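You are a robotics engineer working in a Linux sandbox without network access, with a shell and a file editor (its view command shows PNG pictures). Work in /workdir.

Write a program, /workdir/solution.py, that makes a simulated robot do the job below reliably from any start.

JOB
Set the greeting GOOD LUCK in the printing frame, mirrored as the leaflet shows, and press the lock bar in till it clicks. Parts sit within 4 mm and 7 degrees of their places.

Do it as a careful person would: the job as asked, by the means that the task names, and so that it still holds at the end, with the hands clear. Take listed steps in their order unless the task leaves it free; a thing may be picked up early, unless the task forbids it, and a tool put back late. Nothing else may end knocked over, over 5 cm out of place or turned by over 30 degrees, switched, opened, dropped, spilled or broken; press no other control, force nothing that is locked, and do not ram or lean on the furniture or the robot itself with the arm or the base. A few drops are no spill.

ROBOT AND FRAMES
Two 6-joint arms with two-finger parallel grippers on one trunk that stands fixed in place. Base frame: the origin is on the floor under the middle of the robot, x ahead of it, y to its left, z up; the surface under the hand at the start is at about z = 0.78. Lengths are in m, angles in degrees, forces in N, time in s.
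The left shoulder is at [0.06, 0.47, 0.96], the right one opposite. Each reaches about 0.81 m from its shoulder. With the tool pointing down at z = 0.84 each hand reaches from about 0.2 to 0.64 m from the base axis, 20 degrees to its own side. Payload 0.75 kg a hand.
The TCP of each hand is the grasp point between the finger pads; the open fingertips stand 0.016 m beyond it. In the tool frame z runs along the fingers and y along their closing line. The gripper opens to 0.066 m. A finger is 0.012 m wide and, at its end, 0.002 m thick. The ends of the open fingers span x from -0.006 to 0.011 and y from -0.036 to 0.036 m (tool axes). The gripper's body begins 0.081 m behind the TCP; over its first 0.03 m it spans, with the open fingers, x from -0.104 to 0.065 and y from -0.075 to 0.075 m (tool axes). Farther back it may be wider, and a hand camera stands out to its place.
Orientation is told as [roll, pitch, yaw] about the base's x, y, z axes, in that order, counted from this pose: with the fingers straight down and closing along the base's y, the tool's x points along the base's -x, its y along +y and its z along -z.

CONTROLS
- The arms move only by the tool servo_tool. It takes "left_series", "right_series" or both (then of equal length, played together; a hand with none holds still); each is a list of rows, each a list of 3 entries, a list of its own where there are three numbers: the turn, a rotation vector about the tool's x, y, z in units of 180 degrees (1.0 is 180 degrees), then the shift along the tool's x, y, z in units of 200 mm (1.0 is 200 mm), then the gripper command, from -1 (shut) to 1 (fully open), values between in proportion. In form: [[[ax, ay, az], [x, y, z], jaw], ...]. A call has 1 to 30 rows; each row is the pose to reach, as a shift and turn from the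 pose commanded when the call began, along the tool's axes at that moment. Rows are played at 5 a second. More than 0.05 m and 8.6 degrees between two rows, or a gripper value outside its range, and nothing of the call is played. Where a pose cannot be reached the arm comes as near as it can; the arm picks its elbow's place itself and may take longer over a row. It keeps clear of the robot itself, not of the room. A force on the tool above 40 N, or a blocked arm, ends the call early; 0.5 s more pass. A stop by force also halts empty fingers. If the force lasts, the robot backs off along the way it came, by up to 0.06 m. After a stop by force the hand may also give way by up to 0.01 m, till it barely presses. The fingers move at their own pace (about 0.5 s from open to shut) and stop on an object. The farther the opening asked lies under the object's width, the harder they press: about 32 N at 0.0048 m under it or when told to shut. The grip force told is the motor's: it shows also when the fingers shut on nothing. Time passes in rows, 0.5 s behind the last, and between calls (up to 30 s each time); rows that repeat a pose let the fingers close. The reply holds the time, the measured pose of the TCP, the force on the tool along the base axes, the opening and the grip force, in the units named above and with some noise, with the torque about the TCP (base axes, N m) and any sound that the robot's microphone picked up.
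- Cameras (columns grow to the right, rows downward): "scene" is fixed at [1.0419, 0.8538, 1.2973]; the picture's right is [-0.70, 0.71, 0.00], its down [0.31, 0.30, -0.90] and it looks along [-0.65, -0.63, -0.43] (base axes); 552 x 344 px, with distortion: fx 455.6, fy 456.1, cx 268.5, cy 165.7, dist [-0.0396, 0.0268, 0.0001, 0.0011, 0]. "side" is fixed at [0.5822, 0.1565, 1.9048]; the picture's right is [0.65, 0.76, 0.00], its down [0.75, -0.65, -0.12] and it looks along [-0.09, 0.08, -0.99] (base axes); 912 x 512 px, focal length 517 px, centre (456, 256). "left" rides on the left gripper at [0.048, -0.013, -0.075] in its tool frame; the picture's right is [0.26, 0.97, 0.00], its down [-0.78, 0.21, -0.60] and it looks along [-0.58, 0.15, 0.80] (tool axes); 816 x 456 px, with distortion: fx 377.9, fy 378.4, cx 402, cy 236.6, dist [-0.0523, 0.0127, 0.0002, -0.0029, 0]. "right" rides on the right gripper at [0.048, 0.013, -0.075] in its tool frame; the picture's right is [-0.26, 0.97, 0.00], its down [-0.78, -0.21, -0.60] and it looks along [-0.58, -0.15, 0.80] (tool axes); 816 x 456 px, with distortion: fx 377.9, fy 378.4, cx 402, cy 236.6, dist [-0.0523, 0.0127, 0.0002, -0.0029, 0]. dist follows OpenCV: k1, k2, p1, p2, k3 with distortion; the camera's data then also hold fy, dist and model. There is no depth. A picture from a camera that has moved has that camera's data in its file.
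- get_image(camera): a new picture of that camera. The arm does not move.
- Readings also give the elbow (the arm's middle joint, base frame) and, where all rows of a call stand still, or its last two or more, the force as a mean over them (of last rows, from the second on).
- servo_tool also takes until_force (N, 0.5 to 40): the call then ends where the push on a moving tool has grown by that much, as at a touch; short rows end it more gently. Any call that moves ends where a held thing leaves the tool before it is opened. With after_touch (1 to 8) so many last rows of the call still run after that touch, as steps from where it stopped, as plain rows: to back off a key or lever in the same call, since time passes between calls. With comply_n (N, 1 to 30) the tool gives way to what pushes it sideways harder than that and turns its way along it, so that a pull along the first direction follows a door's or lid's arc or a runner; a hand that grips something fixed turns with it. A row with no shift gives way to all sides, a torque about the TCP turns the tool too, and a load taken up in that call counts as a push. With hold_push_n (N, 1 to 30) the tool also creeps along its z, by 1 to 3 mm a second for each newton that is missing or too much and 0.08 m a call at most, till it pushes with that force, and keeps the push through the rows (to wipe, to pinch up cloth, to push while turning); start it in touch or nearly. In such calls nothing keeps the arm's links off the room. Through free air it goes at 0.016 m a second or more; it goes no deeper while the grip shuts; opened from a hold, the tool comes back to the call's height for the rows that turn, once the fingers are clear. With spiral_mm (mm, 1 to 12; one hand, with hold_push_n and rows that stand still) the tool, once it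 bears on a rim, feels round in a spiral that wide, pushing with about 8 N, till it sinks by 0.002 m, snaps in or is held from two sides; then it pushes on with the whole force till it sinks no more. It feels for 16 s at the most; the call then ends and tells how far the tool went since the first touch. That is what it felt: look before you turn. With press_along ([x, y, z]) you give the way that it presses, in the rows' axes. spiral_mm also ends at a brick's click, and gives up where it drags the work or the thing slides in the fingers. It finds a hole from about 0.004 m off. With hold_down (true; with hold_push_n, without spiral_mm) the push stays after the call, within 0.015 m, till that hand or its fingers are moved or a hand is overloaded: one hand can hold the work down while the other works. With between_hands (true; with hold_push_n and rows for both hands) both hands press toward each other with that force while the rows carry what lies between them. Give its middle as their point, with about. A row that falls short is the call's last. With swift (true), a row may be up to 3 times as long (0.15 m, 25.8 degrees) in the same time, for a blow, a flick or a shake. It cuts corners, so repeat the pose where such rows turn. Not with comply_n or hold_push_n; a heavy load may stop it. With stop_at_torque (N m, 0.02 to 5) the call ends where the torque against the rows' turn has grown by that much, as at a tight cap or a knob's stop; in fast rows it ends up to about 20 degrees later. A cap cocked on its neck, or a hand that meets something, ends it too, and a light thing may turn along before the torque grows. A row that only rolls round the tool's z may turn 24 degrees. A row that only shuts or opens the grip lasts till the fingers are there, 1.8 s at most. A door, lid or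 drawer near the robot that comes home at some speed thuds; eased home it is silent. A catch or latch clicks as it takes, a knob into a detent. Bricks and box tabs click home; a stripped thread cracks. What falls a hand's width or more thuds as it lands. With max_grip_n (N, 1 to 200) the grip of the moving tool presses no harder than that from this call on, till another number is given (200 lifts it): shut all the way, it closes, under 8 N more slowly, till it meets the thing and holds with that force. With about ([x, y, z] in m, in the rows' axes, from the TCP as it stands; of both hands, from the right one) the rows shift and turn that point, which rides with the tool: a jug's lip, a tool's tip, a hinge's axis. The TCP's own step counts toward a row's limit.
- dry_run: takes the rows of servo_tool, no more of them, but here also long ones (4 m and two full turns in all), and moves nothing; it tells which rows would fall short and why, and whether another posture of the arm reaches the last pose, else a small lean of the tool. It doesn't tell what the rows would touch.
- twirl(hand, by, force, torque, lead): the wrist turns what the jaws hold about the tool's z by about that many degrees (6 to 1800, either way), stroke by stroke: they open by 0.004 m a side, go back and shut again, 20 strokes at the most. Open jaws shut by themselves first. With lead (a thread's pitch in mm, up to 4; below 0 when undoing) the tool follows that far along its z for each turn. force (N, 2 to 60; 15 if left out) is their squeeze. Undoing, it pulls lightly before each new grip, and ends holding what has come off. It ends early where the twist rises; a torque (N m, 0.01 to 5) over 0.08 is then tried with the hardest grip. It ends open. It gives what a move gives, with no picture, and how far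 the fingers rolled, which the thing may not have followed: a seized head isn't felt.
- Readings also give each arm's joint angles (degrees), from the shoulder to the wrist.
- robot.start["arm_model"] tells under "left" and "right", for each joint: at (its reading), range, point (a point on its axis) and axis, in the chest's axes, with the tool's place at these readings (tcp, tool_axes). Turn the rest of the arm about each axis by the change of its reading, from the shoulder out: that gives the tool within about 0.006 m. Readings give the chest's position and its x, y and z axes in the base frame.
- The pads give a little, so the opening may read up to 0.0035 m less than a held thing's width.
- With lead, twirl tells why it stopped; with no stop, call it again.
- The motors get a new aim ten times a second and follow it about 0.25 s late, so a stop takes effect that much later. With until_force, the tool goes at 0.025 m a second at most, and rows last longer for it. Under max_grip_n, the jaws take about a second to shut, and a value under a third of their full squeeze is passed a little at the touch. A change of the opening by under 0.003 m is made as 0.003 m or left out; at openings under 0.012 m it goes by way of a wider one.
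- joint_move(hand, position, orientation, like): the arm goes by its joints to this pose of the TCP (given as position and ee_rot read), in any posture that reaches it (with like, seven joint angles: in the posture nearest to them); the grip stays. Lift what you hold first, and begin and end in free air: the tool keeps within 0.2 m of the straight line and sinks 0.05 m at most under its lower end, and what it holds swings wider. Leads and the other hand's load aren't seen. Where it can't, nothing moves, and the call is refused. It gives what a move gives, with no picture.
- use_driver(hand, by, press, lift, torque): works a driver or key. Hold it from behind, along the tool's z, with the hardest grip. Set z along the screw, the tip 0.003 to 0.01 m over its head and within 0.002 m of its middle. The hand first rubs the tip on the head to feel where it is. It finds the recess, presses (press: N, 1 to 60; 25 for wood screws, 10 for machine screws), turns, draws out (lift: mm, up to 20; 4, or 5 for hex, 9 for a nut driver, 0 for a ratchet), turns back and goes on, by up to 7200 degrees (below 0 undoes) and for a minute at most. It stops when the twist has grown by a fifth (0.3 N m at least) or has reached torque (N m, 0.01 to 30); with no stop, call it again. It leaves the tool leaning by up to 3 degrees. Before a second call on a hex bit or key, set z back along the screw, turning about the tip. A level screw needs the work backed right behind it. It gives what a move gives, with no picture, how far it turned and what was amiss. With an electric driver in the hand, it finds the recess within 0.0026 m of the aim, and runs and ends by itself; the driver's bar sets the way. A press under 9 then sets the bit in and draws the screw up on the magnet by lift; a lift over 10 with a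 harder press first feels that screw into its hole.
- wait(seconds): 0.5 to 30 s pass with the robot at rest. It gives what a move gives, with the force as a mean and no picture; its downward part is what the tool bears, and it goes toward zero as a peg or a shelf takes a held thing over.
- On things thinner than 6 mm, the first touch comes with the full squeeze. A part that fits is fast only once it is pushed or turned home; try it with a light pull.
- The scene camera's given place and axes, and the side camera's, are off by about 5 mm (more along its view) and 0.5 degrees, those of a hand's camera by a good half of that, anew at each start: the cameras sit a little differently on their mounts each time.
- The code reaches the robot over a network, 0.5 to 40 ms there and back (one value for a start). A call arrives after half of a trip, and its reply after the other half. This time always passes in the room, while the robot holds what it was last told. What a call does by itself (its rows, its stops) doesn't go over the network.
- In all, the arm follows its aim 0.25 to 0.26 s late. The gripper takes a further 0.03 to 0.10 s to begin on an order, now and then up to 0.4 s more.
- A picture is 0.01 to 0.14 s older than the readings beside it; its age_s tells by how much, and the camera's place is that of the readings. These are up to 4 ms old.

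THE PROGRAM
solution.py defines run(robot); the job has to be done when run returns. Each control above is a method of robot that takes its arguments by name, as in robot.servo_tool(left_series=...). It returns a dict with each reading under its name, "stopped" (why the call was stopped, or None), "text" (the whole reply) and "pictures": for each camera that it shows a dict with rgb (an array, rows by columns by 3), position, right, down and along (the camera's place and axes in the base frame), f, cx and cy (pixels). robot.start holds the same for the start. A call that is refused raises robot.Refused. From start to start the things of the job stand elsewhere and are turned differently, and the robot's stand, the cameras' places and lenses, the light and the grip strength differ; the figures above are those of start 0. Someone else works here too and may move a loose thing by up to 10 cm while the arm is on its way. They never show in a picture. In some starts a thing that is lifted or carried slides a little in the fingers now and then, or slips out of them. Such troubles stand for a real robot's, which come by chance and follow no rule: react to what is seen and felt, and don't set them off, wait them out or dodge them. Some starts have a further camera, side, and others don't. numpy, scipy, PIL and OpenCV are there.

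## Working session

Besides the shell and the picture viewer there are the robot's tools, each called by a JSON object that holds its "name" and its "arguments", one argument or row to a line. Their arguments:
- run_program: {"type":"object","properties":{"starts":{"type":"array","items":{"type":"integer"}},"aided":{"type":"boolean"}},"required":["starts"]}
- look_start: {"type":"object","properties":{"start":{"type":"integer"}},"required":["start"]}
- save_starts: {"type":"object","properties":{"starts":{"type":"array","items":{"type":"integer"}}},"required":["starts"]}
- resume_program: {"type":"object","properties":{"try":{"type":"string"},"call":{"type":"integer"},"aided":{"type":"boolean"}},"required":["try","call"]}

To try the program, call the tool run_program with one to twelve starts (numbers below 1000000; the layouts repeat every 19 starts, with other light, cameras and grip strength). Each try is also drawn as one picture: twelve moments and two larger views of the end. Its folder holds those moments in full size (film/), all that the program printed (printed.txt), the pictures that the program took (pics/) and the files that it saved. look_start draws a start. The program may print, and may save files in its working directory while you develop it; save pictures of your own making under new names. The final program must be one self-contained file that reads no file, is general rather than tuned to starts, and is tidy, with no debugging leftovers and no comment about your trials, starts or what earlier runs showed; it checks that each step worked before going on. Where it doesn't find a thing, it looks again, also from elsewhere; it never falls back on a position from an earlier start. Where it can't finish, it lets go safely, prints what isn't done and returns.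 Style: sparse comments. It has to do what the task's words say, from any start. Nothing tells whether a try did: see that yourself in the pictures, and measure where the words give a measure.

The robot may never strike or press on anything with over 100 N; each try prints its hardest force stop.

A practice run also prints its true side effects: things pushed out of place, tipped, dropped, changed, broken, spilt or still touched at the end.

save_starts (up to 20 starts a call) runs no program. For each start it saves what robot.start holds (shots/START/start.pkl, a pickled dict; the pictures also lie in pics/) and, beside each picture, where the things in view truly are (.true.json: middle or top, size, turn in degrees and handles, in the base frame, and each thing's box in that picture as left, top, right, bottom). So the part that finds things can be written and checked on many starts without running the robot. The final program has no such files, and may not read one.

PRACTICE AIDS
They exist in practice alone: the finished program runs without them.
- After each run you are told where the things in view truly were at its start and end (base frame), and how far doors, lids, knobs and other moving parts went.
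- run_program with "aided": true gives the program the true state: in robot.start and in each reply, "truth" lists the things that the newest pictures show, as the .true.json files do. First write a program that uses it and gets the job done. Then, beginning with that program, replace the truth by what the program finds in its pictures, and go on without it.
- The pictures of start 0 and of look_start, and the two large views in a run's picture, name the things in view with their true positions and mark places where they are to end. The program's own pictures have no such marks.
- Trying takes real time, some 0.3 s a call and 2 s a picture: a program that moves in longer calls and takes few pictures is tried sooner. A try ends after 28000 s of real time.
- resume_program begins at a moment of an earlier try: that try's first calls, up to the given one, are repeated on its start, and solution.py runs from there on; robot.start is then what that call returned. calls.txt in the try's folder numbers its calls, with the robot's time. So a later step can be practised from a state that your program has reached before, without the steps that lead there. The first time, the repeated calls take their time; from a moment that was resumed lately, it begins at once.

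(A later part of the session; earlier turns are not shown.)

```bash
cd /workdir; cat src/3_arm.py
```

```text
# ---------------------------------------------------------------- arms

UPPER_ARM, BEND, FOREARM, WRIST = np.hypot(0.06, 0.3), np.arctan2(0.06, 0.3), 0.3, 0.1997
JOINT_LOW = np.array([-110, -70, 24, -100, 14, -168]) * DEG
JOINT_HIGH = np.array([110, 62, 150, 100, 116, 168]) * DEG
FINGERTIPS = pose(place=(2.85 * MM, 0, 16.2 * MM))
FULL_OPENING = 66 * MM
# Hand frame: the tool's axes, between the fingertips. Rows: z, back x, front x, inner y, outer y.
FINGER = np.array([[0, -4.85, 4.85, 0, 2.6], [-37, -18.6, 12.1, 3.84, 19.15],
                   [-55, -25, 16, 5.7, 25.5], [-80, -30, 22, 8, 29]]) * MM
HAND_BALLS = np.array(
    [[x, y, -107, 15] for x in (-12, 8) for y in range(-64, 65, 16)]
    + [[x, y, z, 14] for x, z in ((-91, -129), (-79, -135), (-67, -141)) for y in (-14, 0, 14)]
    + [[-45, 0, -140, 20], [51, -8, -93, 16], [51, 8, -93, 16]]
    + [[0, 0, z, 38] for z in range(-140, -216, -25)]) * MM


def finger_section(z):
    return [np.interp(-z, -FINGER[:, 0], FINGER[:, k]) for k in range(1, 5)]


def finger_points():
    points = []
    for z in -np.r_[0:32:4, 32:81:8] * MM:
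        back, front, inner, outer = finger_section(z)
        front += 10 * MM * (-78 * MM < z < -58 * MM)
        points += [[x, outer, z] for x in np.linspace(back, front, 3 if z > -6 * MM else 5)]
        points += [[back, inner, z], [front, inner, z]]
    return np.array(points)


FINGER_POINTS = finger_points()


def hand_balls(opening):
    finger = FINGER_POINTS + Y * opening / 2
    return (np.vstack([finger, finger * [1, -1, 1], HAND_BALLS[:, :3]]),
            np.r_[np.zeros(2 * len(finger)), HAND_BALLS[:, 3]])


def read_pose(position, angles):
    return pose(Rotation.from_euler('xyz', angles, degrees=True).as_matrix() @ DOWN, position)


def gravity_load(q):
    """What the arm's weight asks of each joint, in arbitrary units."""
    upper, fore = q[..., 1] + BEND, q[..., 1] + q[..., 2]
    c, s, c4, s4 = np.cos(fore), np.sin(fore), np.cos(q[..., 3]), np.sin(q[..., 3])
    c5, s5 = np.cos(q[..., 4]), np.sin(q[..., 4])
    tool = s * c5 + c * c4 * s5
    elbow = s + 0.4 * tool
    return np.stack([0 * s, np.sin(upper) + 0.5 * elbow, elbow, -s * s4 * s5,
                     c * s5 + s * c4 * c5, 0 * s], -1)


class Arm:
    """Kinematics, their calibration, and moves that make up for sag and friction."""

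    # Joint offsets, the camera's mount, and the give of the joints under load.
    SPREAD = np.r_[np.array([1.5, 1.5, 2, 2, 2, 4]) * DEG, [3 * MM] * 3, [0.4 * DEG] * 3,
                   np.array([0.01, 0.7, 0.7, 0.5, 0.5, 0.01]) * DEG]
    SAG = np.array([0, 0.9, 0.55, 0.3, 0.3, 0]) * DEG
    DRAG = np.array([0.17, 0.15, 0.15, 0.12, 0.22, 0.2]) * DEG
    DRAG_PER_LOAD = np.array([0, 0.56, 0.3, 0.15, 0.15, 0]) * DEG

    def __init__(self, robot, name):
        self.robot, self.name = robot, name
        start = robot.start
        self.side = 1 if name == 'left' else -1
        self.shoulder = np.round(np.add(start['chest position'],
                                        start['arm_model'][name]['point'][1]), 3)
        self.read(start)
        picture = start['pictures'][name]
        u, _, v = np.linalg.svd(np.array([picture[k] for k in ('right', 'down', 'along')]).T)
        self.mount = inverse(self.forward(self.q)) @ pose(u @ v, picture['position'])
        self.camera_in_hand = inverse(FINGERTIPS) @ self.mount
        self.calibration = np.zeros(len(self.SPREAD))
        self.drift = np.eye(4)
        self.learned = np.zeros((2, 6))
        self.command = None
        self.jaw = FULL_OPENING

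    def read(self, reply):
        self.reply = reply
        self.q = self.backward(read_pose(reply[self.name + '_position'], reply[self.name + '_ee_rot']))
        self.opening = reply[self.name + '_width']

    def elbow(self, q):
        return self.shoulder + UPPER_ARM * (about(Z, q[..., 0]) @ about(Y, q[..., 1] + BEND))[..., 2]

    def forward(self, q):
        fore = about(Z, q[..., 0]) @ about(Y, q[..., 1] + q[..., 2])
        tool = fore @ about(Z, q[..., 3]) @ about(Y, q[..., 4]) @ about(Z, q[..., 5])
        return pose(tool, self.elbow(q) + FOREARM * fore[..., 2] + WRIST * tool[..., 2])

    def backward(self, tool):
        wrist = origin(tool) - WRIST * tool[..., :3, 2] - self.shoulder
        bend = np.arccos(np.clip((dot(wrist, wrist) - UPPER_ARM ** 2 - FOREARM ** 2)
                                 / (2 * UPPER_ARM * FOREARM), -1, 1))
        lean = (np.arctan2(length(wrist[..., :2]), wrist[..., 2])
                - np.arctan2(FOREARM * np.sin(bend), UPPER_ARM + FOREARM * np.cos(bend)))
        heading = np.arctan2(wrist[..., 1], wrist[..., 0])
        rest = transposed(about(Z, heading) @ about(Y, lean + bend)) @ axes(tool)
        return np.stack([heading, lean - BEND, bend + BEND,
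                         np.arctan2(rest[..., 1, 2], rest[..., 0, 2]),
                         np.arccos(np.clip(rest[..., 2, 2], -1, 1)),
                         np.arctan2(rest[..., 2, 1], -rest[..., 2, 0])], -1)

    def camera(self, q, calibration=None):
        c = self.calibration if calibration is None else calibration
        true = q + c[..., :6] + c[..., 12:] * gravity_load(q)
        return self.forward(true) @ nudged(self.mount, c[..., 6:12])

    def hand(self, q=None):
        return self.drift @ self.camera(self.q if q is None else q) @ inverse(self.camera_in_hand)

    def joints(self, hand):
        c = self.calibration
        tool = self.camera_in_hand @ inverse(nudged(self.mount, c[6:12]))
        q = self.backward(inverse(self.drift) @ hand @ tool) - c[:6]
        return q - c[12:] * gravity_load(q)

    @staticmethod
    def leeway(q):
        return np.minimum(q - JOINT_LOW, JOINT_HIGH - q).min(-1)

    def room(self, hands, opening, boxes, load=None):
        """The gap between the boxes and the hand, its forearm and what it holds."""
        points, radii = hand_balls(opening)
        if load is not None:
            points, radii = np.vstack([points, load]), np.r_[radii, np.zeros(len(load))]
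        elbow = self.elbow(self.joints(hands))[:, None]
        wrist = apply(hands, -Z[None] * (WRIST + FINGERTIPS[2, 3]))
        forearm = wrist + np.linspace(0, 1, 9)[:, None] * (elbow - wrist)
        return np.minimum(clearance(apply(hands, points), radii, boxes),
                          clearance(forearm, 0.04, boxes))

    def aim(self, q, way):
        """The command that brings the joints to q when they move the given ways."""
        load = gravity_load(q)
        learned = np.where(way > 0, self.learned[0], np.where(way < 0, self.learned[1], 0))
        return q - self.SAG * load + way * (self.DRAG + self.DRAG_PER_LOAD * np.abs(load)) + learned

    def jump(self, q):
        """An absolute move; it also tells what the motors are commanded to."""
        self.command, self.way = self.aim(q, np.zeros(6)), np.zeros(6)
        tool = self.forward(self.command)
        angles = Rotation.from_matrix(axes(tool) @ DOWN).as_euler('xyz', degrees=True)
        self.read(self.robot.joint_move(hand=self.name, position=origin(tool).tolist(),
                                        orientation=angles.tolist()))

    def send(self, commands, **options):
        for first in range(0, len(commands), 30):
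            batch = np.array(commands[first:first + 30])
            steps = inverse(self.forward(self.command)) @ self.forward(batch)
            rows = [[(rotvec(axes(step)) / np.pi).tolist(), (origin(step) / 0.2).tolist(),
                     float(np.clip(2 * self.jaw / FULL_OPENING - 1, -1, 1))] for step in steps]
            self.read(self.robot.servo_tool(**{self.name + '_series': rows}, **options))
            self.command = batch[-1]
            if self.reply['stopped']:
                raise Trouble(f"the {self.name} arm was stopped: {self.reply['stopped']}")

    def follow(self, path, learn=True):
        last, commands = self.q, []
        travel = np.zeros(6)
        for q in path:
            moves = np.abs(q - last) > 0.04 * DEG
            way = np.where(moves, np.sign(q - last), self.way)
            travel = np.where(way == self.way, travel, 0) + moves * np.abs(q - last)
            last, self.way = np.where(moves, q, last), way
            commands.append(self.aim(q, way))
        self.send(commands + commands[-1:])
        if learn:
            error = np.clip(path[-1] - self.q, -0.4 * DEG, 0.4 * DEG) * (travel > 0.3 * DEG)
            self.learned += 0.6 * error * np.array([self.way > 0, self.way < 0])

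    def line(self, goal, pace=10 * MM, learn=True):
        here = self.hand()
        step = step_between(here, goal)
        count = int(np.ceil(max(length(step[:3]) / pace, length(step[3:]) / (5 * DEG), 1)))
        self.follow(self.joints(nudged(here, np.arange(1, count + 1)[:, None] / count * step)), learn)

    def route(self, goal, boxes, load=None):
        """Hand poses from here to the goal: as low and straight as the boxes allow."""
        here, q = self.hand(), self.joints(goal)
        share = np.linspace(0, 1, 41)[:, None]
        ramp = np.minimum(1, 5 * np.minimum(share, 1 - share))
        turning = self.hand(self.q + share * (q - self.q))
        straight = pose(axes(turning), origin(here) + share * (origin(goal) - origin(here)))
        best = (-np.inf, None)
        for rise, back in sorted(grid([0, .02, .04, .07, .12, .2], [0, .04, .08, .14]), key=sum):
            for base in (straight, turning):
                hands = shifted(base, ramp * (rise * Z - back * X))
                path = self.joints(hands)
                if (self.leeway(path).min() < min(self.leeway(self.q), 0) - 5 * DEG
                        or np.abs(np.diff(path, axis=0)).max() > 25 * DEG):
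                    continue
                gap = self.room(hands, self.jaw if load is None else self.opening, boxes, load)
                margin = (gap - (min(gap[0], gap[-1], 12 * MM) - MM) * (1 - ramp[:, 0])
                          - 12 * MM * ramp[:, 0]).min()
                if margin >= 0:
                    return path
                best = max(best, (gap.min(), path), key=lambda found: found[0])
        if best[0] < min(0, self.room(here[None], self.opening, boxes, load)[0]) - MM:
            raise Trouble(f'the {self.name} hand has no free way')
        return best[1]

    def travel(self, goal, boxes, load=None):
        path = self.route(goal, boxes, load)
        tools = self.forward(path)
        steps = step_between(tools[:-1], tools[1:])
        pace = 30 * MM if load is None else 24 * MM
        effort = np.r_[0, np.cumsum(np.maximum(length(steps[:, :3]) / pace,
                                               length(steps[:, 3:]) / (6.4 * DEG)) + 1e-6)]
        ease = [0.15, 0.6] if effort[-1] > 1.5 else []
        inner = np.linspace(0.6 * bool(ease), effort[-1] - 0.6 * bool(ease), int(effort[-1]) + 2)
        marks = np.r_[inner, effort[-1] - np.array(ease[:1]), effort[-1]]
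        self.follow(np.array([np.interp(marks, effort, joint) for joint in path.T]).T)

    def grip(self, opening, **options):
        self.jaw = opening
        self.send([self.command], **options)

    def viewpoint(self, spot, eye, boxes, roll=None):
        """A hand pose that shows the spot between the open fingers, from near the eye."""
        distance = length(eye - spot)
        slopes = grid(*[np.arange(-1.2, 1.3, 0.15)] * 2)
        toward = unit(np.c_[slopes, np.ones(len(slopes))])
        toward = toward[np.argsort(-toward @ (eye - spot))[:120]]
        level = turn(unit(np.cross(Z, toward)) * np.arccos(toward[:, 2:])) @ DOWN
        turns = level[:, None] @ about(Z, np.arange(0, 360, 15) * DEG) @ about(X, -6 * DEG)
        cameras = pose(turns, (spot + distance * toward)[:, None]).reshape(-1, 4, 4)
        hands = cameras @ inverse(self.camera_in_hand)
        q = self.joints(hands)
        cost = (length(origin(cameras) - eye) / distance * 5 + 0.3 * np.abs(q - self.q)[:, :5].sum(1)
                + 0.5 * np.abs(q[:, 5] - (self.q[5] if roll is None else roll)))
        order = [k for k in np.argsort(cost) if self.leeway(q[k]) > 4 * DEG]
        for first in range(0, len(order), 60):
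            batch = hands[order[first:first + 60]]
            free = self.room(batch, FULL_OPENING, boxes) > 20 * MM
            if free.any():
                return batch[free.argmax()]
        return None
```

```bash
cd /workdir; cat src/4_vision.py
```

```text
# ---------------------------------------------------------------- measuring in pictures

def sample(image, pixels, method=cv2.INTER_LINEAR):
    pixels = pixels.astype(np.float32)
    return cv2.remap(image, pixels[..., 0], pixels[..., 1], method, borderMode=cv2.BORDER_REPLICATE)


class View:
    """A picture of a hand camera, and where that camera was."""

    def __init__(self, arm, picture):
        self.arm, self.q, self.opening = arm, arm.q, arm.opening
        self.image = picture['rgb'].astype(np.float32) / 255
        self.focus = np.array([picture['f'], picture.get('fy', picture['f'])])
        self.centre = np.array([picture['cx'], picture['cy']])
        self.distortion = np.array(picture.get('dist', np.zeros(5)), float)
        self.at = self.expected = arm.hand() @ arm.camera_in_hand
        self.doubt = np.r_[[1.5 * MM] * 3, [0.3 * DEG] * 3]
        tone = cv2.blur(np.sqrt(self.image + 0.01), (3, 1))
        self.grain = max(np.median(length(tone[2::8] - tone[:-2:8])), 0.005)
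        self.edge_maps = None
        self.mask_fingers()

    def mask_fingers(self):
        hidden = np.zeros(self.image.shape[:2], np.uint8)
        wedge = [[x, y, z] for z, back, front, *ys in FINGER for x in (back, front) for y in ys]
        knuckle = [[x * MM, y * MM, z * MM] for x, z in arc(17, -68, 11, 11, -70, 110) for y in (6, 29)]
        for points, side in itertools.product((wedge, knuckle), (-1, 1)):
            local = apply(inverse(self.arm.camera_in_hand), (points + Y * self.opening / 2) * [1, side, 1])
            local = ((local + local[:, None]) / 2).reshape(-1, 3)
            cv2.fillConvexPoly(hidden, cv2.convexHull(self.pixels(local).astype(np.int32)), 1)
        self.free = 1 - cv2.dilate(hidden, np.ones((7, 7)))
        self.free[:4] = self.free[-4:] = self.free[:, :4] = self.free[:, -4:] = 0

    def pixels(self, local):
        flat = local[..., :2] / np.maximum(local[..., 2:], MM)
        x, y = flat[..., 0], flat[..., 1]
        k1, k2, p1, p2, k3 = self.distortion
        r = np.minimum(x * x + y * y, 2)
        bend = 1 + r * (k1 + r * (k2 + r * k3))
        tight = r < 2
        return np.stack([x * bend + tight * (2 * p1 * x * y + p2 * (r + 2 * x * x)),
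                         y * bend + tight * (2 * p2 * x * y + p1 * (r + 2 * y * y))], -1) * self.focus + self.centre

    def local(self, points):
        return (points - origin(self.at)) @ axes(self.at)

    def project(self, points):
        return self.pixels(self.local(points))

    def shows(self, pixels):
        height, width = self.free.shape
        return self.free[np.clip(pixels[..., 1], 0, height - 1).astype(int),
                         np.clip(pixels[..., 0], 0, width - 1).astype(int)] > 0

    def rays(self, pixels):
        flat = cv2.undistortPoints(((pixels - self.centre) / self.focus)[:, None], AXES, self.distortion)[:, 0]
        return np.c_[flat, np.ones(len(flat))]

    def hidden(self, points, bodies, own=None):
        result = np.zeros(len(points), bool)
        eye, middle = origin(self.at), points.mean(0)
        sight = unit(middle - eye)
        for body in bodies:
            if (length(np.cross(body.centre - eye, sight))
                    > length(body.half) + length(points - middle).max() + 10 * MM):
                continue
            grow = 0.4 * MM if body is not own and body.name not in ('board', 'frame') else -0.3 * MM
            for at, half in body.boxes():
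                start, way = (points - origin(at)) @ axes(at), (eye - points) @ axes(at) + 1e-12
                low, high = (-half - grow - start) / way, (half + grow - start) / way
                leaves = np.maximum(low, high).min(1)
                result |= (leaves > np.minimum(low, high).max(1)) & (leaves > 0.005)
        return result

    def edges(self, body, others):
        """The body's edge points in sight: their numbers, pixels and normals in the picture."""
        shape, turned = body.shape, axes(body.at).T
        own = shape.points * body.stretch
        points = apply(body.at, own)
        facing = dot(shape.normals, ((origin(self.at) - body.centre) @ turned.T - own)[:, None]) > 0
        pixels = self.project(points)
        seen = np.flatnonzero(np.where(shape.ridges, facing.any(1), facing.all(1)) & self.shows(pixels))
        if len(seen):
            seen = seen[~self.hidden(points[seen], {body, *others}, body)]
        points, pixels = points[seen], pixels[seen]
        along = self.project(points + 0.1 * MM * shape.directions[seen] @ turned) - pixels
        normals = unit(along)[:, ::-1] * [-1, 1]
        spans = shape.spans[seen] @ turned
        widths = np.abs(dot(self.project(points[:, None] + spans) - pixels[:, None], normals[:, None]))
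        clear = ((~facing[seen] | (widths > 3.5) | ~spans.any(-1)).all(1)
                 & (length(along) * self.local(points)[:, 2] > 0.025 * MM * self.focus[0]))
        return seen[clear], pixels[clear], normals[clear]

    def profiles(self, pixels, normals, reach):
        """Offsets across the edges, with the contrast there as seen and in linear light."""
        steps = np.arange(-reach - 2, reach + 2.1, 0.5)
        line = pixels[:, None] + steps[:, None] * normals[:, None]
        along = (normals[:, ::-1] * [1, -1])[:, None]
        colours = sum(sample(self.image, line + k * along, cv2.INTER_CUBIC) for k in (-1.2, 0, 1.2)).clip(0) / 3
        tone, light = np.sqrt(colours + 0.01), colours ** 2.2
        return ((steps[3:] + steps[:-3]) / 2, length(tone[:, 3:] - tone[:, :-3]) / self.grain,
                length(light[:, 3:] - light[:, :-3]))

    def find_edges(self, pixels, normals, reach):
        """The offset of the likeliest edge near each point, and how clear it is (0 to 1)."""
        offsets, contrast, light = self.profiles(pixels, normals, reach)
        inner = contrast[:, 2:-2]
        peaks = (inner >= contrast[:, 1:-3]) & (inner > contrast[:, 3:-1])
        score = peaks * np.minimum(inner, 10 + 0.1 * inner) * np.exp(-(offsets[2:-2] / reach) ** 2)
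        rows, best = np.arange(len(pixels)), score.argmax(1) + 2
        clear = np.clip((contrast[rows, best] - 1.8) / 4, 0, 1) * (score.max(1) > 0)
        best += np.argmax([light[rows, best + k] for k in (-1, 0, 1)], 0) - 1
        a, b, c = (light[rows, best + k] for k in (-1, 0, 1))
        return offsets[best] + np.clip(0.25 * (a - c) / np.minimum(a - 2 * b + c, -1e-9), -0.5, 0.5), clear

    def slopes(self, points, normals):
        """How far a pixel moves along its normal when its point moves."""
        local = self.local(points)
        return (np.c_[normals, -dot(normals, local[:, :2]) / local[:, 2]]
                * self.focus[0] / local[:, 2:] @ axes(self.at).T)


def levers(slopes, points, centre):
    return np.c_[slopes, np.cross(points - centre, slopes)]


class Fit:
    """One least-squares step for the poses of views and bodies, and for the arms' calibration."""

    def __init__(self, views, bodies=(), arms=()):
        self.views, self.bodies, self.arms = views, bodies, arms
        things = [*views, *bodies, *arms]
        sizes = [6] * len(views) + [9] * len(bodies) + [len(Arm.SPREAD)] * len(arms)
        self.columns = dict(zip(things, np.split(np.arange(sum(sizes)), np.cumsum(sizes))))
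        self.matrix, self.pull = np.zeros((sum(sizes),) * 2), np.zeros(sum(sizes))

    def add(self, errors, weights, *terms):
        terms = [(self.columns[thing][:slope.shape[1]], slope) for thing, slope in terms if thing in self.columns]
        if terms:
            columns, slopes = (np.hstack(part) for part in zip(*terms))
            self.matrix[np.ix_(columns, columns)] += slopes.T @ (slopes * weights[:, None])
            self.pull[columns] += slopes.T @ (weights * errors)

    def solve(self):
        for view in self.views:
            if view.arm in self.arms:
                model = view.arm.camera(view.q)
                tweaks = view.arm.calibration + 1e-5 * np.eye(len(Arm.SPREAD))
                slopes = step_between(model, view.arm.camera(view.q, tweaks)).T / 1e-5
                self.add(step_between(view.at, model), np.repeat([0.25 * MM, 0.05 * DEG], 3) ** -2,
                         (view, np.eye(6)), (view.arm, -slopes))
            else:
                self.add(step_between(view.at, view.expected), view.doubt ** -2, (view, np.eye(6)))
        for body in self.bodies:
            doubt = np.r_[body.doubt, [0.06 if body.name == 'block' else 1e-5] * 3]
            self.add(np.r_[step_between(body.at, body.expected), 1 - body.stretch], doubt ** -2, (body, np.eye(9)))
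        for arm in self.arms:
            self.add(-arm.calibration, Arm.SPREAD ** -2, (arm, np.eye(len(Arm.SPREAD))))
        step = np.linalg.solve(self.matrix, self.pull)
        for thing in [*self.views, *self.bodies]:
            thing.at = nudged(thing.at, step[self.columns[thing]])
        for body in self.bodies:
            body.stretch = body.stretch + step[self.columns[body][6:]]
        for arm in self.arms:
            arm.calibration = arm.calibration + step[self.columns[arm]]


def match_features(views):
    """Pairs of views with the rays along which both see the same spots."""
    sift, found = cv2.SIFT_create(700, contrastThreshold=0.02), []
    for view in views:
        grey = np.sqrt(view.image.mean(2))
        points, codes = sift.detectAndCompute((grey * 255).astype(np.uint8), cv2.erode(view.free, np.ones((13, 13))))
        if len(points) > 10:
            found.append((view, view.rays(np.array([point.pt for point in points]) - 0.25),
                          np.sqrt(codes / codes.sum(1, keepdims=True))))
    pairs = []
    for (a, rays_a, codes_a), (b, rays_b, codes_b) in itertools.combinations(found, 2):
        distance = 2 - 2 * codes_a @ codes_b.T
        best, two = distance.argmin(1), np.partition(distance, 1, axis=1)
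        good = (two[:, 0] < 0.65 * two[:, 1]) & (distance.argmin(0)[best] == np.arange(len(best)))
        if good.sum() >= 5:
            pairs.append((a, b, rays_a[good], rays_b[best[good]]))
    return pairs


def add_features(fit, pairs, slack):
    """Rays to one spot meet, and mostly near the table's top."""
    for a, b, *rays in pairs:
        rays = [ray @ axes(view.at).T for view, ray in zip((a, b), rays)]
        leans = [ray / np.minimum(ray[:, 2:], -0.1) for ray in rays]
        hits = [origin(view.at) + lean * (TABLE_HEIGHT + 6 * MM - view.at[2, 3]) for view, lean in zip((a, b), leans)]
        parallax, apart = leans[0] - leans[1], hits[1] - hits[0]
        ways = [np.cross(Z, unit(parallax)), unit(parallax)]
        doubts = [slack, np.hypot(slack, 15 * MM * length(parallax))]
        errors = [dot(apart, way) for way in ways]
        trust = (1 + (errors[0] / doubts[0]) ** 2 + (errors[1] / doubts[1]) ** 2) ** -2
        for way, error, share in zip(ways, errors, (0.2, 0.2 * (slack > 3 * MM))):
            slopes = [levers(way - Z * dot(way, lean)[:, None], hit, origin(view.at))
                      for view, lean, hit in zip((a, b), leans, hits)]
            fit.add(error, share * trust / slack ** 2, (a, slopes[0]), (b, -slopes[1]))


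def calibrate(views, pairs):
    arms = list(dict.fromkeys(view.arm for view in views))
    for slack in np.repeat([60, 30, 15, 8, 4, 2, 1, 0.5], 3) * MM:
        fit = Fit(views, arms=arms)
        add_features(fit, pairs, slack)
        fit.solve()


def refine(views, bodies, others=(), reaches=(5, 3, 2), cameras=False, arms=(), pairs=()):
    """Moves the bodies, and the cameras if asked, till the bodies' edges lie on the pictures'."""
    everything = [*bodies, *others]
    for reach in reaches:
        matches = []
        for view, body in itertools.product(views, everything if cameras else bodies):
            seen, pixels, normals = view.edges(body, everything)
            if len(seen):
                offsets, clear = view.find_edges(pixels, normals, reach)
                matches.append((view, body, seen, pixels + offsets[:, None] * normals, normals, clear))
        for slack in (reach / 2, reach / 3):
            fit = Fit(views if cameras else [], bodies, arms)
            add_features(fit, pairs, 0.5 * MM)
            for view, body, seen, found, normals, clear in matches:
                own = body.shape.points[seen]
                points = apply(body.at, own * body.stretch)
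                errors, slopes = dot(found - view.project(points), normals), view.slopes(points, normals)
                fit.add(errors, clear / (1 + (errors / slack) ** 2) ** 2,
                        (view, -levers(slopes, points, origin(view.at))),
                        (body, np.c_[levers(slopes, points, body.centre), slopes @ axes(body.at) * own]))
            fit.solve()


def support(views, body, others):
    """The share of the body's edge points in sight that lie on an edge, and their number."""
    hits = [[]]
    for view in views:
        seen, pixels, normals = view.edges(body, others)
        if len(seen):
            offsets, clear = view.find_edges(pixels, normals, 2)
            hits.append(np.minimum(3 * clear, 1) * (np.abs(offsets) < 1))
    hits = np.concatenate(hits)
    return hits.sum() / max(len(hits), 1), len(hits)


def best_step(views, bodies, others, steps, centre):
    """Which of the steps, about the centre, best brings the bodies onto edges in the pictures."""
    score = -0.01 * length(steps / (np.abs(steps).max(0) + 1e-9))
    for view, body in itertools.product(views, bodies):
        seen, pixels, normals = view.edges(body, [*bodies, *others])
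        if len(seen):
            points = apply(body.at, body.shape.points[seen] * body.stretch)
            moves = levers(view.slopes(points, normals), points, centre) @ steps.T
            offsets, contrast, _ = view.profiles(pixels, normals, min(np.ceil(np.abs(moves).max()), 40))
            ridge = contrast >= cv2.dilate(contrast, np.ones((1, 5)))
            gain = cv2.dilate((ridge * np.clip((contrast - 1.8) / 6, 0, 1)).astype(np.float32), np.ones((1, 5)))
            gain = cv2.GaussianBlur(gain, (9, 1), 2)
            index = np.clip(np.round((moves - offsets[0]) * 2), 0, len(offsets) - 1).astype(int)
            score = score + np.take_along_axis(gain, index, 1).sum(0)
    return steps[score.argmax()]


def find_fingers(arm, views):
    """Measures where the camera sits relative to the fingertips, from their outline."""
    view = copy.copy(views[0])
    view.image = np.median([other.image for other in views], 0)
    view.free = np.ones_like(view.free)
    view.at = view.expected = arm.camera_in_hand
    view.doubt = np.repeat([3 * MM, 0.3 * DEG], 3)
    fingers = Body('fingers', np.eye(4), FIXED)
    fingers.shape = shape = Shape(Z)
    opening = np.mean([other.opening for other in views])
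    for side in (-1, 1):
        def corner(z, x, y):
            section = finger_section(z * MM)
            return np.array([section[x], side * (section[y] + opening / 2), z * MM])
        for start, end in (((0, 1, 3), (-22, 1, 3)), ((0, 0, 2), (-37, 0, 2)), ((0, 0, 2), (0, 1, 2))):
            shape.line(corner(*start), corner(*end), (-Z, -Z), spacing=1.5 * MM)
    shape.solids.append((Z, 0 * Z))
    shape.done()
    for reach in (6, 2):
        steps = grid(*[np.linspace(-reach, reach, 13) * MM] * 3, [0], [0], [0])
        view.at = shifted(view.at, -best_step([view], [fingers], [], steps, 0 * Z)[:3])
    refine([view], [], [fingers], (6, 4, 3, 2, 2), cameras=True)
    if support([view], fingers, [])[0] > 0.7:
        arm.camera_in_hand = view.at
        for other in views:
            other.mask_fingers()
        return True
    return False
```

```bash
cd /workdir; cat src/5_find.py
```

```text
# ---------------------------------------------------------------- finding things

class Chart:
    """The table seen from above, put together from several views."""

    def __init__(self, views, middle, size, cell):
        self.views, self.cell = views, cell
        self.shape = tuple(np.ceil(np.array(size) / cell / 8).astype(int) * 8)
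        self.corner = np.array(middle[:2]) - (np.array(self.shape) - 1) * cell / 2
        self.places = self.corner + cell * np.moveaxis(np.indices(self.shape), 0, -1)

    def flatten(self, view, image, height):
        coarse = self.corner + self.cell * (8 * np.moveaxis(np.indices(np.array(self.shape) // 8 + 2), 0, -1) - 4.5)
        pixels = view.project(np.dstack([coarse, np.full(coarse.shape[:2], height)])).astype(np.float32)
        pixels = cv2.resize(pixels, None, fx=8, fy=8)[8:-8, 8:-8]
        return cv2.remap(image, pixels, None, cv2.INTER_LINEAR)

    def colours(self, height):
        """The logarithms of red, green and blue, as the median over the views."""
        layers = np.array([self.flatten(view, np.dstack([view.image, view.free]).astype(np.float32), height)
                           for view in self.views])
        seen = layers[..., 3:] > 0.99
        ranked = np.sort(np.where(seen, layers[..., :3], 1), axis=0)
        return np.log(np.take_along_axis(ranked, np.maximum(seen.sum(0) - 1, 0)[None] // 2, 0)[0] + 0.03)

    def relief(self, floor):
        """How surely something stands above the board's height, and the height of its top."""
        details, heights = [], floor + np.arange(0, 60, 2.5) * MM
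        for view in self.views:
            tone = cv2.GaussianBlur(np.log(view.image + 0.03), (0, 0), 1)
            tone -= cv2.blur(tone, (15, 15))
            tone /= np.sqrt(cv2.blur(dot(tone, tone), (9, 9)) + 0.04 ** 2)[..., None]
            details.append(np.dstack([tone, np.ones_like(tone[..., 0])])
                           * cv2.erode(view.free, np.ones((9, 9)))[..., None])
        agreement = []
        for height in heights:
            total = squares = 0
            for view, detail in zip(self.views, details):
                layer = self.flatten(view, detail, height)
                total, squares = total + layer, squares + layer * layer
            pairs = total * total - squares
            agreement.append(cv2.GaussianBlur(pairs[..., :3].sum(2) / np.maximum(pairs[..., 3], 4),
                                              (0, 0), 5 * MM / self.cell))
        low, high = np.split(np.array(agreement), [6])
        return high.max(0) - low[:5].max(0), heights[6 + high.argmax(0)]

    def covered(self, bodies, margin):
        mask = np.zeros(self.shape, np.uint8)
        for body in bodies:
            for at, half in body.boxes():
                corners = (apply(at, grid(*[(-1, 1)] * 3) * (half + margin))[:, :2] - self.corner) / self.cell
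                cv2.fillConvexPoly(mask, cv2.convexHull(np.round(corners[:, ::-1]).astype(np.int32)), 1)
        return mask > 0

    def peaks(self, score, count, apart):
        score, found = score.copy(), []
        for _ in range(count):
            cell = np.unravel_index(score.argmax(), self.shape)
            found.append(cell)
            score[length(self.places - self.places[cell]) < apart] = -np.inf
        return found

    def rectangles(self, score, size, rim, count, hollow=0, yaws=np.arange(0, 180, 3) * DEG):
        """Places and yaws of rectangles that score higher than the rim around them."""
        reach = int((length(np.array(size[:2])) / 2 + rim) / self.cell)
        offsets = self.cell * (np.moveaxis(np.indices((2 * reach + 1,) * 2), 0, -1) - reach)
        results = []
        for yaw in yaws:
            outside = (np.abs(offsets @ about(Z, yaw)[:2, :2]) - np.array(size[:2]) / 2).max(-1)
            inside = (outside < 0) & (outside > -(hollow or 1))
            around = ~inside & (outside < rim)
            results.append(cv2.filter2D(score.astype(np.float32), -1, inside / inside.sum() - around / around.sum()))
        results = np.array(results)
        return [(self.places[cell], yaws[results[:, cell[0], cell[1]].argmax()])
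                for cell in self.peaks(results.max(0), count, 25 * MM)]


def nearest_views(views, point, count=7):
    showing = [view for view in views if view.shows(view.project(point))]
    return sorted(showing, key=lambda view: length(origin(view.at) - point))[:count]


def edge_maps(view):
    """For eight directions, how near each pixel is to an edge across that direction."""
    if view.edge_maps is None:
        tone = cv2.GaussianBlur(np.sqrt(view.image + 0.01), (0, 0), 1)
        across, down = (cv2.Sobel(tone, -1, *order) / (5 * view.grain) for order in ((1, 0), (0, 1)))
        xx, xy, yy = dot(across, across), dot(across, down), dot(down, down)
        maps = []
        for angle in np.arange(8) * np.pi / 8:
            swing = (xx - yy) / 2 * np.cos(2 * angle) + xy * np.sin(2 * angle)
            power = np.sqrt(np.abs((xx + yy) / 2 + swing)) - np.sqrt(np.abs((xx + yy) / 2 - swing))
            power = cv2.GaussianBlur(np.sqrt(np.clip((power - 0.5) / 5, 0, 1)), (0, 0), 1.2)
            maps.append(np.round((power - 0.3) * 100) * view.free)
        view.edge_maps = np.array(maps, np.int8)
    return view.edge_maps


def search(views, name, centre, turns, spread, others, tries=2):
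    """The best fitting body of that name among the turns and nearby places, and its support."""
    shape = SHAPES[name]
    some = np.linspace(0, len(shape.points) - 1, 48 if name == 'block' else 110).astype(int)
    points, directions = (part[some] @ transposed(turns) for part in (shape.points, shape.directions))
    shifts = grid(*[np.linspace(-far, far, 1 + 2 * round(far / (2 * MM))) for far in spread])
    score = np.zeros((len(turns), len(shifts)))
    views = nearest_views(views, centre)
    for view in views:
        eye = (origin(view.at) - centre) @ turns
        facing = dot(shape.normals[some], (eye[:, None] - shape.points[some])[:, :, None]) > 0
        seen = np.where(shape.ridges[some], facing.any(-1), facing.all(-1))
        pixels = view.project(centre + points)
        along = view.project(centre + points + directions * MM) - pixels
        bins = np.round(np.arctan2(along[..., 0], -along[..., 1]) * 8 / np.pi).astype(int) % 8
        maps = edge_maps(view)
        strides = np.array([1, maps.shape[2]])
        seen &= ((pixels >= 0) & (pixels < maps.shape[:0:-1])).all(-1)
        index = (bins * maps[0].size + np.round(pixels).astype(int) @ strides - 2 * maps.size * ~seen).astype(np.int32)
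        moves = np.round(view.project(centre + shifts) - view.project(centre)).astype(np.int32) @ strides
        score += maps.take(index[:, None] + moves[:, None].astype(np.int32), mode='clip').sum(-1, dtype=np.int32)
    best = (None, 0)
    for _ in range(tries if views else 0):
        k, shift = np.unravel_index(score.argmax(), score.shape)
        score[length(rotvec(turns @ turns[k].T)) < 13 * DEG] = -np.inf
        body = Body(name, pose(turns[k], centre + shifts[shift]))
        refine(views, [body], others, (4, 3, 2, 2))
        share, count = support(views, body, others)
        best = max(best, (body, share * (count > 40)), key=lambda found: found[1])
    return best


def paint(views, body, points):
    """The logarithm of the colour that most views see at these points of a body."""
    colours = [[np.zeros(3)]]
    for view in nearest_views(views, body.centre):
        pixels = view.project(apply(body.at, points))
        colours.append(sample(view.image, pixels[None])[0][view.shows(pixels)])
    return np.log(np.median(np.vstack(colours), 0) + 0.03)


def letter_patterns():
    """Every letter in four turns, each also slightly askew, at 2 px a millimetre."""
    names, patterns = [], []
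    for letter, quarter, skew in itertools.product(LETTERS, range(4), (-8, 0, 8)):
        warp = cv2.getRotationMatrix2D((139.5, 139.5), -90 * quarter - skew, 1)
        image = cv2.warpAffine(draw_letter(letter).astype(np.float32), warp, (280, 280))
        image = cv2.resize(cv2.GaussianBlur(image, (0, 0), 6), (56, 56), interpolation=cv2.INTER_AREA)
        names.append((letter, (90 * quarter + skew) * DEG))
        patterns.append(image[6:-6, 6:-6].ravel() - image[6:-6, 6:-6].mean())
    return names, np.array(patterns)


PATTERN_NAMES, PATTERNS = letter_patterns()
FACES = np.array([AXES, about(X, np.pi / 2), about(X, -np.pi / 2), about(Y, np.pi / 2), about(Y, -np.pi / 2),
                  about(X, np.pi)])


def read_face(views, body, face, others):
    """How well a letter matches one face of a block, that letter and the block's pose; None if unseen."""
    plane = body.at @ pose(face, face[:, 2] * (np.abs(face[:, 2]) @ body.half + RELIEF * (0.8 - (body.name == 'block') / 2)))
    points = apply(plane, np.c_[grid(*[(np.arange(56) - 27.5) * MM / 2] * 2)[:, ::-1], np.zeros(56 * 56)])
    total = weight = 0
    for view in views:
        sight = origin(view.at) - origin(plane)
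        slant, pixels = unit(sight) @ plane[:3, 2], view.project(points)
        if slant > 0.3 and view.shows(pixels).mean() > 0.97 and not view.hidden(origin(plane)[None], others)[0]:
            colours = sample(view.image, pixels.reshape(56, 56, 2))
            share = slant ** 4 / length(sight) ** 2
            total = total + share * np.log((colours[..., 2] + 0.03) / (colours[..., 0] + 0.03))
            weight += share
    if not weight:
        return None
    windows = np.lib.stride_tricks.sliding_window_view(total / weight, (44, 44)).reshape(169, -1)
    windows = windows - windows.mean(1, keepdims=True)
    match = windows @ unit(PATTERNS).T / np.maximum(length(windows), 0.12 * 44)[:, None]
    place, best = np.unravel_index(match.argmax(), match.shape)
    letter, angle = PATTERN_NAMES[best]
    shift = np.r_[(place % 13 - 6) * MM / 2, (place // 13 - 6) * MM / 2, -BLOCK_HEIGHT / 2 - 0.8 * RELIEF]
    return match.max(), letter, plane @ pose(about(Z, angle), shift)


def read_block(views, body, others):
    """The block as a letter if one of its faces shows one, else as it was, noting its blank faces."""
    others = [other for other in others if other is not body]
    readings = [read_face(views, body, face, others) for face in FACES]
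    body.blank |= {k for k, reading in enumerate(readings) if reading and reading[0] < 0.45}
    for match, letter, at in sorted(filter(None, readings), key=lambda reading: -reading[0])[:2]:
        for _ in range(2 if match > 0.55 else 0):
            block = Body(letter, at)
            near = nearest_views(views, block.centre)
            refine(near, [block], others, (4, 3, 2, 2))
            match, letter, at = read_face(views, block, AXES, others) or (0, letter, at)
            if (match > 0.75 and letter == block.name and support(near, block, others)[0] > 0.55
                    and abs(at[:3, 1] @ block.at[:3, 1]) > 0.9):
                return block
    return body


def leaning(angles, directions):
    return np.array([AXES] + [turn(angle * DEG * about(Z, way * DEG)[:, 0])
                              for angle in angles for way in range(0, 360, 360 // directions)])


def find_board(views):
    chart = Chart(views, (0.42, 0), (0.6, 1.1), 3 * MM)
    colours = chart.colours(TABLE_HEIGHT + BOARD[2])
    green = np.clip(colours[..., 1] - colours[..., 0], -0.1, 0.25)
    (place, yaw), = chart.rectangles(green, BOARD, 20 * MM, 1, yaws=np.arange(-30, 30, 1.5) * DEG)
    board = Body('board', pose(about(Z, yaw), np.r_[place, TABLE_HEIGHT + BOARD[2] / 2]),
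                 np.r_[10 * MM, 10 * MM, 2 * MM, 0.02 * DEG, 0.02 * DEG, 3 * DEG])
    refine(views, [board], reaches=(8, 5, 3, 2))
    return board if support(views, board, [])[0] > 0.5 else None


def find_frame(chart, raised, tops, others):
    for place, yaw in chart.rectangles(np.clip(raised, 0, 0.4), FRAME + 6 * MM, 10 * MM, 2, hollow=18 * MM):
        ring = (np.abs(length(chart.places - place) - 55 * MM) < 15 * MM) & (raised > 0.1)
        if ring.sum() > 100:
            turns = leaning((5, 10), 8)[:, None] @ about(Z, yaw + np.arange(-2, 3, 2) * DEG)
            frame, share = search(chart.views, 'frame', np.r_[place, np.median(tops[ring]) - POCKET[2]],
                                  turns.reshape(-1, 3, 3), [4 * MM] * 3, others, 1)
            if share > 0.3:
                stripe = np.outer(np.arange(-30, 31, 5), X) * MM + [0, 49 * MM, POCKET[2]]
                sides = [Body('frame', frame.at @ pose(about(Z, k * np.pi / 2))) for k in range(4)]
                frame = max(sides, key=lambda side: paint(chart.views, side, stripe) @ [1, -1, 0])
                near = nearest_views(chart.views, frame.centre)
                refine(near, [frame], others, (6, 4, 3, 2))
                if support(near, frame, others)[0] > 0.55:
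                    return frame
    return None


def find_bar(name, chart, colours, raised, floor, others):
    taken = chart.covered([other for other in others if other.name != 'board'], 3 * MM)
    if name == 'spacer':
        cue, rolls = np.clip(colours[..., 0] - colours[..., 1], 0.1, 0.6), np.arange(-30, 31, 15)
    else:
        cue, rolls = colours.min(2) + np.minimum(colours[..., 2] - colours[..., 0], 0), np.arange(-105, 106, 15)
    found = (None, 0.5)
    for score in (cue, np.clip(raised, 0, 0.4)):
        score = np.where(taken, np.median(score), score)
        for place, yaw in chart.rectangles(score, (90 * MM, 14 * MM), 12 * MM, 3):
            angles = grid(rolls, np.arange(-15, 16, 5), np.arange(-2, 3, 2) + yaw / DEG)
            bar, share = search(chart.views, name, np.r_[place, floor + 14 * MM],
                                Rotation.from_euler('xyz', angles, degrees=True).as_matrix(),
                                [6 * MM, 6 * MM, 10 * MM], others)
            if share > found[1] and has_its_colour(chart.views, bar):
                found = (bar, share)
            if found[1] > 0.7:
                return found[0]
    return found[0]


def has_its_colour(views, body):
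    along = np.outer(np.linspace(-1, 1, 9), X)
    if body.name == 'lock':
        knob = paint(views, body, along * 10 * MM + Z * 13 * MM)
        ends = paint(views, body, along[[0, 1, -2, -1]] * 40 * MM)
        return knob[0] - knob[2] > ends[0] - ends[2] + 0.25 and ends[0] - ends[2] < 0.3
    red, green, blue = paint(views, body, along * 0.8 * body.half)
    return red - green > 0.12 if body.name == 'spacer' else red - blue > 0.1


def find_block(views, centre, others):
    best = (None, 0.45)
    flat = about(Z, np.arange(0, 90, 7.5) * DEG)
    for turns in (flat, (leaning((15, 30), 12)[1:, None] @ flat).reshape(-1, 3, 3)):
        block, share = search(views, 'block', centre, turns, [8 * MM, 8 * MM, 6 * MM], others)
        if share > 0.25:
            letter = read_block(views, block, others)
            if letter is not block:
                return letter
            if share > best[1] and has_its_colour(views, block):
                best = (block, share)
    return best[0]


def find_things(views, middle, size, known, wanted):
    """The wanted frame and bars, and all blocks, that stand in this area and are not known."""
    floor = next(body for body in known if body.name == 'board').centre[2] - BOARD[2] / 2
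    chart, found = Chart(views, middle, size, 1.5 * MM), []
    raised, tops = chart.relief(floor)
    colours = chart.colours(floor + 22 * MM)
    for name in ('frame', 'spacer', 'lock'):
        if name in wanted:
            body = (find_frame(chart, raised, tops, known + found) if name == 'frame'
                    else find_bar(name, chart, colours, raised, floor, known + found))
            found += [body] if body else []
    wooden = cv2.dilate(cv2.blur(colours[..., 0] - colours[..., 2], (9, 9)), np.ones((5, 5))) > 0.1
    for cell in chart.peaks(raised * wooden * ~chart.covered(
            [body for body in known + found if body.name != 'board'], 5 * MM), 22, 20 * MM):
        things = [body for body in known + found if body.name != 'board']
        if raised[cell] > 0.05 and not chart.covered(things, 4 * MM)[cell]:
            block = find_block(views, np.r_[chart.places[cell], tops[cell] - 12 * MM], known + found)
            if block and block.centre[2] > floor + 7 * MM and all(
                    box_distance(block.centre, *box) > 6 * MM for body in things for box in body.boxes()):
                found.append(block)
    return found
```

```bash
cd /workdir; cat dev/exp1.py dev/hook.py dev/rec.py dev/surv.py dev/t4.py dev/fake.py dev/data.py
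```

```text
def run(robot):
    arms=[Arm(robot,n) for n in('left','right')]
    table=(pose(place=(.6,0,.73)),np.array([.42,1,.08]))
    unknown=[table,(pose(place=(.5,.45,.9)),np.array([.22,.29,.15]))]
    def home(a): return pose(DOWN,(.2,.4*a.side,1.08))
    for a in arms:
        a.jump(a.q-np.array([0,14,0,0,0,0])*DEG)
    for a in arms: a.travel(home(a),unknown)
    truth=None
    def look(a,spot,eye,roll,boxes):
        h=a.viewpoint(np.array(spot),np.array(eye),boxes,roll*DEG)
        if h is None: print('no view',spot);return []
        a.travel(h,boxes);return robot.get_image(camera=a.name).get('truth',[])
    T=[]
    for a in arms:
        s=a.side
        for spot,eye,roll in(((.38,.15*s,.79),(.30,.22*s,1.18),-120),((.40,0,.79),(.36,.05*s,1.16),-40),((.38,-.1*s,.79),(.22,.02*s,1.16),40),((.42,.12*s,.79),(.40,.1*s,1.18),140)):
            T+=look(a,spot,eye,roll*s,unknown)
        a.travel(home(a),unknown)
    c=np.array([t for t in T if t['name']=='project board'][0]['centre'])
    lean=about(Y,24.2*DEG)
    boxes=[table,(pose(lean,np.array([c[0],c[1]+.47,.913])+lean@[.06,0,0]),np.array([.08,.2,.15]))]
    for a in arms:
        s=a.side
        spots=[(-.06,.24),(-.06,.12),(-.06,0),(.05,0),(.05,.12),(.05,.24),(.15,.24),(.15,.12),(.15,0)]
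        for (x,y),roll in zip(spots,(-100,-40,20,80,140,100,150,110,150)):
            spot=c+[x,y*s,.01]
            look(a,spot,spot+[-.03,0,.24],roll*s,boxes)
        a.travel(home(a),boxes)

# ---- dev hook
import pickle as _pk, traceback as _tb, time as _time
class _Proxy:
    def __init__(s, robot):
        s._r = robot; s.Refused = robot.Refused; s.start = robot.start; s.log = [('start', {}, s._pack(robot.start))]; s.notes = []
    def _pack(s, r):
        r = dict(r)
        if r.get('pictures'):
            r['pictures'] = {k: dict(p, rgb=cv2.imencode('.png', p['rgb'])[1]) for k, p in r['pictures'].items() if k in ('left', 'right')}
        return r
    def __getattr__(s, name):
        f = getattr(s._r, name)
        def call(**kw):
            try: r = f(**kw)
            except s._r.Refused as e:
                s.log.append((name, kw, {'refused': str(e)})); raise
            s.log.append((name, kw, s._pack(r))); return r
        return call
_run = run
_notes = []
_follow = Arm.follow
def _f(self, path, *a, **k):
    q0, l0 = self.q, self.learned.copy()
    _follow(self, path, *a, **k)
    _notes.append(dict(hand=self.name, q0=q0, path=np.array(path), q=self.q, cmd=self.command, way=self.way, learned=l0, a=a, k=k))
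Arm.follow = _f
def run(robot):
    p = _Proxy(robot); t = _time.process_time()
    try: _run(p)
    except Exception: print(_tb.format_exc()[-900:])
    finally:
        print('cpu %.0f calls %d pics %d' % (_time.process_time() - t, len(p.log), sum(c[0] == 'get_image' for c in p.log)))
        _pk.dump((p.log, _notes), open('log.pkl', 'wb'))
import pickle,cv2,numpy as np,json,glob
def loadlog(run):
    log,notes=pickle.load(open(f'/workdir/runs/{run}/log.pkl','rb'))[:2]
    return log,notes
def unpack(r):
    r=dict(r)
    if r.get('pictures'): r['pictures']={k:dict(p,rgb=cv2.imdecode(p['rgb'],1)) for k,p in r['pictures'].items()}
    return r
def truth(n):
    th={}
    for f in sorted(glob.glob(f'/workdir/shots/{n%19}/pics/*.true.json')):
        for t in json.load(open(f))['things']:
            nm=t['name'];nm=nm[7].upper() if nm.startswith('letter') else {'printing frame':'frame','project board':'board','spacer bar':'spacer','lock bar':'lock'}.get(nm,nm)
            th[(nm,tuple(t['centre']))]=dict(t,name=nm)
    return list(th.values())
import sys,time,pickle,numpy as np,cv2
from rec import *
from data import montage
import sol as S
np.set_printoptions(precision=2,suppress=True,linewidth=200)
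RUNS={n:f'008_start{n}' if n in(1,5) else f'009_start{n}' for n in(0,1,2,3,4,5,6,8,9,10,11,12)}
class R: pass
def views_of(run):
    log,_=loadlog(run);rb=R();rb.start=unpack(log[0][2]);arms={h:S.Arm(rb,h) for h in('left','right')};V=[]
    for n,kw,r in log[1:]:
        if n=='get_image': a=arms[kw['camera']];V.append(S.View(a,unpack(r)['pictures'][a.name]))
        else:
            for a in arms.values(): a.read(r)
    return arms,V
import os
def calibrated(n,run=None):
    run=run or RUNS[n];arms,V=views_of(run);f=f'cache_{run}.pkl'
    if os.path.exists(f):
        A,P=pickle.load(open(f,'rb'))
        for h,a in arms.items(): a.calibration,a.camera_in_hand=A[h]
        for v,p in zip(V,P): v.at=v.expected=p;v.mask_fingers()
    else:
        for a in arms.values(): assert S.find_fingers(a,[v for v in V if v.arm is a][:4])
        for v in V: v.mask_fingers()
        S.calibrate(V,S.match_features(V))
        pickle.dump(({h:(a.calibration,a.camera_in_hand) for h,a in arms.items()},[v.at for v in V]),open(f,'wb'))
    return arms,V
def draw(v,bodies,s=1):
    im=cv2.resize((v.image**.8*255).astype(np.uint8),None,fx=s,fy=s,interpolation=cv2.INTER_CUBIC)
    for b in bodies:
        for u in v.edges(b,bodies)[1]: cv2.circle(im,tuple(np.round(((u+.5)*s-.5)*16).astype(int)),12,(255,0,255),-1,cv2.LINE_AA,4)
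    return im
def crop(v,bodies,P,r=.03,px=220):
    u=v.project(P);k=r*v.focus[0]/v.local(P)[2];s=px/2/k;M=np.array([[s,0,px/2-s*u[0]],[0,s,px/2-s*u[1]]])
    im=cv2.warpAffine((v.image**.8*255).astype(np.uint8),M,(px,px),flags=cv2.INTER_CUBIC)
    for b in bodies:
        for w in v.edges(b,bodies)[1]: cv2.circle(im,tuple(np.round((M@np.r_[w,1])*16).astype(int)),14,(255,0,255),-1,cv2.LINE_AA,4)
    return im
def compare(n,found,V,known):
    T=[t for t in truth(n) if len(t['name'])==1 or t['name'] in('frame','spacer','lock')];out=[];bad=[];left=list(found)
    for t in T:
        b=min(left,key=lambda b:np.linalg.norm(b.centre-t['centre']),default=None)
        if b is None or np.linalg.norm((b.centre-t['centre'])[:2])>.012: out.append('MISSING '+t['name']);bad.append((t['name'],np.array(t['centre'])));continue
        left.remove(b);tilt=np.degrees(np.arccos(b.at[2,2]));yaw=np.degrees(np.arctan2(b.at[1,0],b.at[0,0]));per=180 if b.name in('O','spacer','lock') else 360
        dy=(yaw-t['yaw']+per/2)%per-per/2;sup=S.support(S.nearest_views(V,b.centre),b,known+found)[0]
        if b.name=='block': out.append(f"?{t['name']}(T{t['tilt']} fit{min(np.degrees(np.arccos(np.abs(b.at[2,:3])))):.0f} {(b.half*2000).round(1)} s{sup:.2f} blank{len(b.blank)})");bad.append((t['name'],b.centre))
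        elif b.name!=t['name'] or (abs(tilt-t['tilt'])>3 and b.name!='spacer') or (abs(dy)>3 and t['tilt']<45): out.append(f"WRONG {t['name']}->{b.name} tilt {tilt:.0f}/{t['tilt']} dyaw {dy:.0f}");bad.append((t['name'],b.centre))
        else: out.append(f"{b.name}{sup*100:.0f}")
    for b in left: out.append(f'EXTRA {b.name} {b.centre}');bad.append(('x',b.centre))
    print(n,' '.join(out));return bad
from surv import *
ims=[];lab=[]
for n in map(int,sys.argv[2:]):
    arms,V=calibrated(n);t=time.time();board=S.find_board(V[:8]);t1=time.time()
    found=S.find_things(V,board.centre+[.02,0,0],(.4,.68),[board],('frame','spacer','lock'));t2=time.time()
    for nm,P in compare(n,found,V,[board]):
        for v in S.nearest_views(V,P,2): ims.append(crop(v,found,P));lab.append(f'{n} {nm}')
    print('   t %.1f %.1f'%(t1-t,t2-t1),'board z %.1f'%(board.centre[2]*1000))
if ims: montage(ims[:48],8,sys.argv[1],1,lab)
import pickle,numpy as np,json,glob
from scipy.spatial.transform import Rotation
class Refused(Exception): pass
class Fake:
    Refused=Refused
    def __init__(s,n,S):
        s.S=S;s.start=pickle.load(open(f'/workdir/shots/{n}/start.pkl','rb'));s.r={k:v for k,v in s.start.items() if k!='pictures'};s.t=0
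        s.truth=[t for f in glob.glob(f'/workdir/shots/{n}/pics/*.true.json') for t in json.load(open(f))['things']]
        s.arm={h:S.Arm(s,h) for h in('left','right')};s.cmd={}
    def put(s,h,T):
        a=s.arm[h];s.cmd[h]=T;q=a.backward(T);q=q+a.SAG*s.S.gravity_load(q);T=a.forward(q)
        s.r=dict(s.r);s.r[h+'_position']=T[:3,3].tolist();s.r[h+'_ee_rot']=Rotation.from_matrix(T[:3,:3]@s.S.DOWN).as_euler('xyz',degrees=True).tolist();s.q=q
    def joint_move(s,hand,position,orientation): s.put(hand,s.S.read_pose(position,orientation));s.t+=1;return s.r
    def servo_tool(s,**kw):
        for h in('left','right'):
            if h+'_series' in kw:
                T0=s.cmd[h];P=np.eye(4)
                for r,t,j in kw[h+'_series']:
                    N=s.S.pose(s.S.turn(np.array(r)*np.pi),np.array(t)*.2);d=s.S.step_between(P,N);P=N
                    assert np.linalg.norm(d[:3])<.05 and np.linalg.norm(d[3:])<np.radians(8.6),(d[:3],np.degrees(np.linalg.norm(d[3:])))
                s.put(h,T0@P);s.t+=.2*len(kw[h+'_series'])+.5;s.r[h+'_width']=(j+1)*.033
        return s.r
    def get_image(s,camera):
        a=s.arm[camera];C=a.camera(s.q);print(camera,'t %.0f'%s.t,np.degrees(s.q).round(),C[:3,3].round(2),C[:3,2].round(2));return dict(truth=s.truth)
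import pickle,cv2,numpy as np
def load(run):
    am,things,log=pickle.load(open(f'/workdir/runs/{run}/log.pkl','rb'))
    for d in log: d['pic']['rgb']=cv2.imdecode(d['pic']['jpg'],1)[...,::-1].copy()
    return am,things,log
def montage(ims,cols,out,scale=1,labels=None):
    ims=[cv2.resize(np.ascontiguousarray(i),None,fx=scale,fy=scale,interpolation=cv2.INTER_AREA if scale<1 else cv2.INTER_CUBIC) if scale!=1 else np.ascontiguousarray(i).copy() for i in ims]
    H=max(i.shape[0] for i in ims);W=max(i.shape[1] for i in ims)
    ims=[cv2.copyMakeBorder(i,0,H-i.shape[0],0,W-i.shape[1],cv2.BORDER_CONSTANT) for i in ims]
    if labels is not None:
        for i,l in zip(ims,labels): cv2.putText(i,str(l),(3,14),0,0.5,(255,255,0),1)
    while len(ims)%cols: ims.append(np.zeros_like(ims[0]))
    cv2.imwrite('/workdir/pics/'+out,np.vstack([np.hstack(ims[i:i+cols]) for i in range(0,len(ims),cols)])[...,::-1])
```

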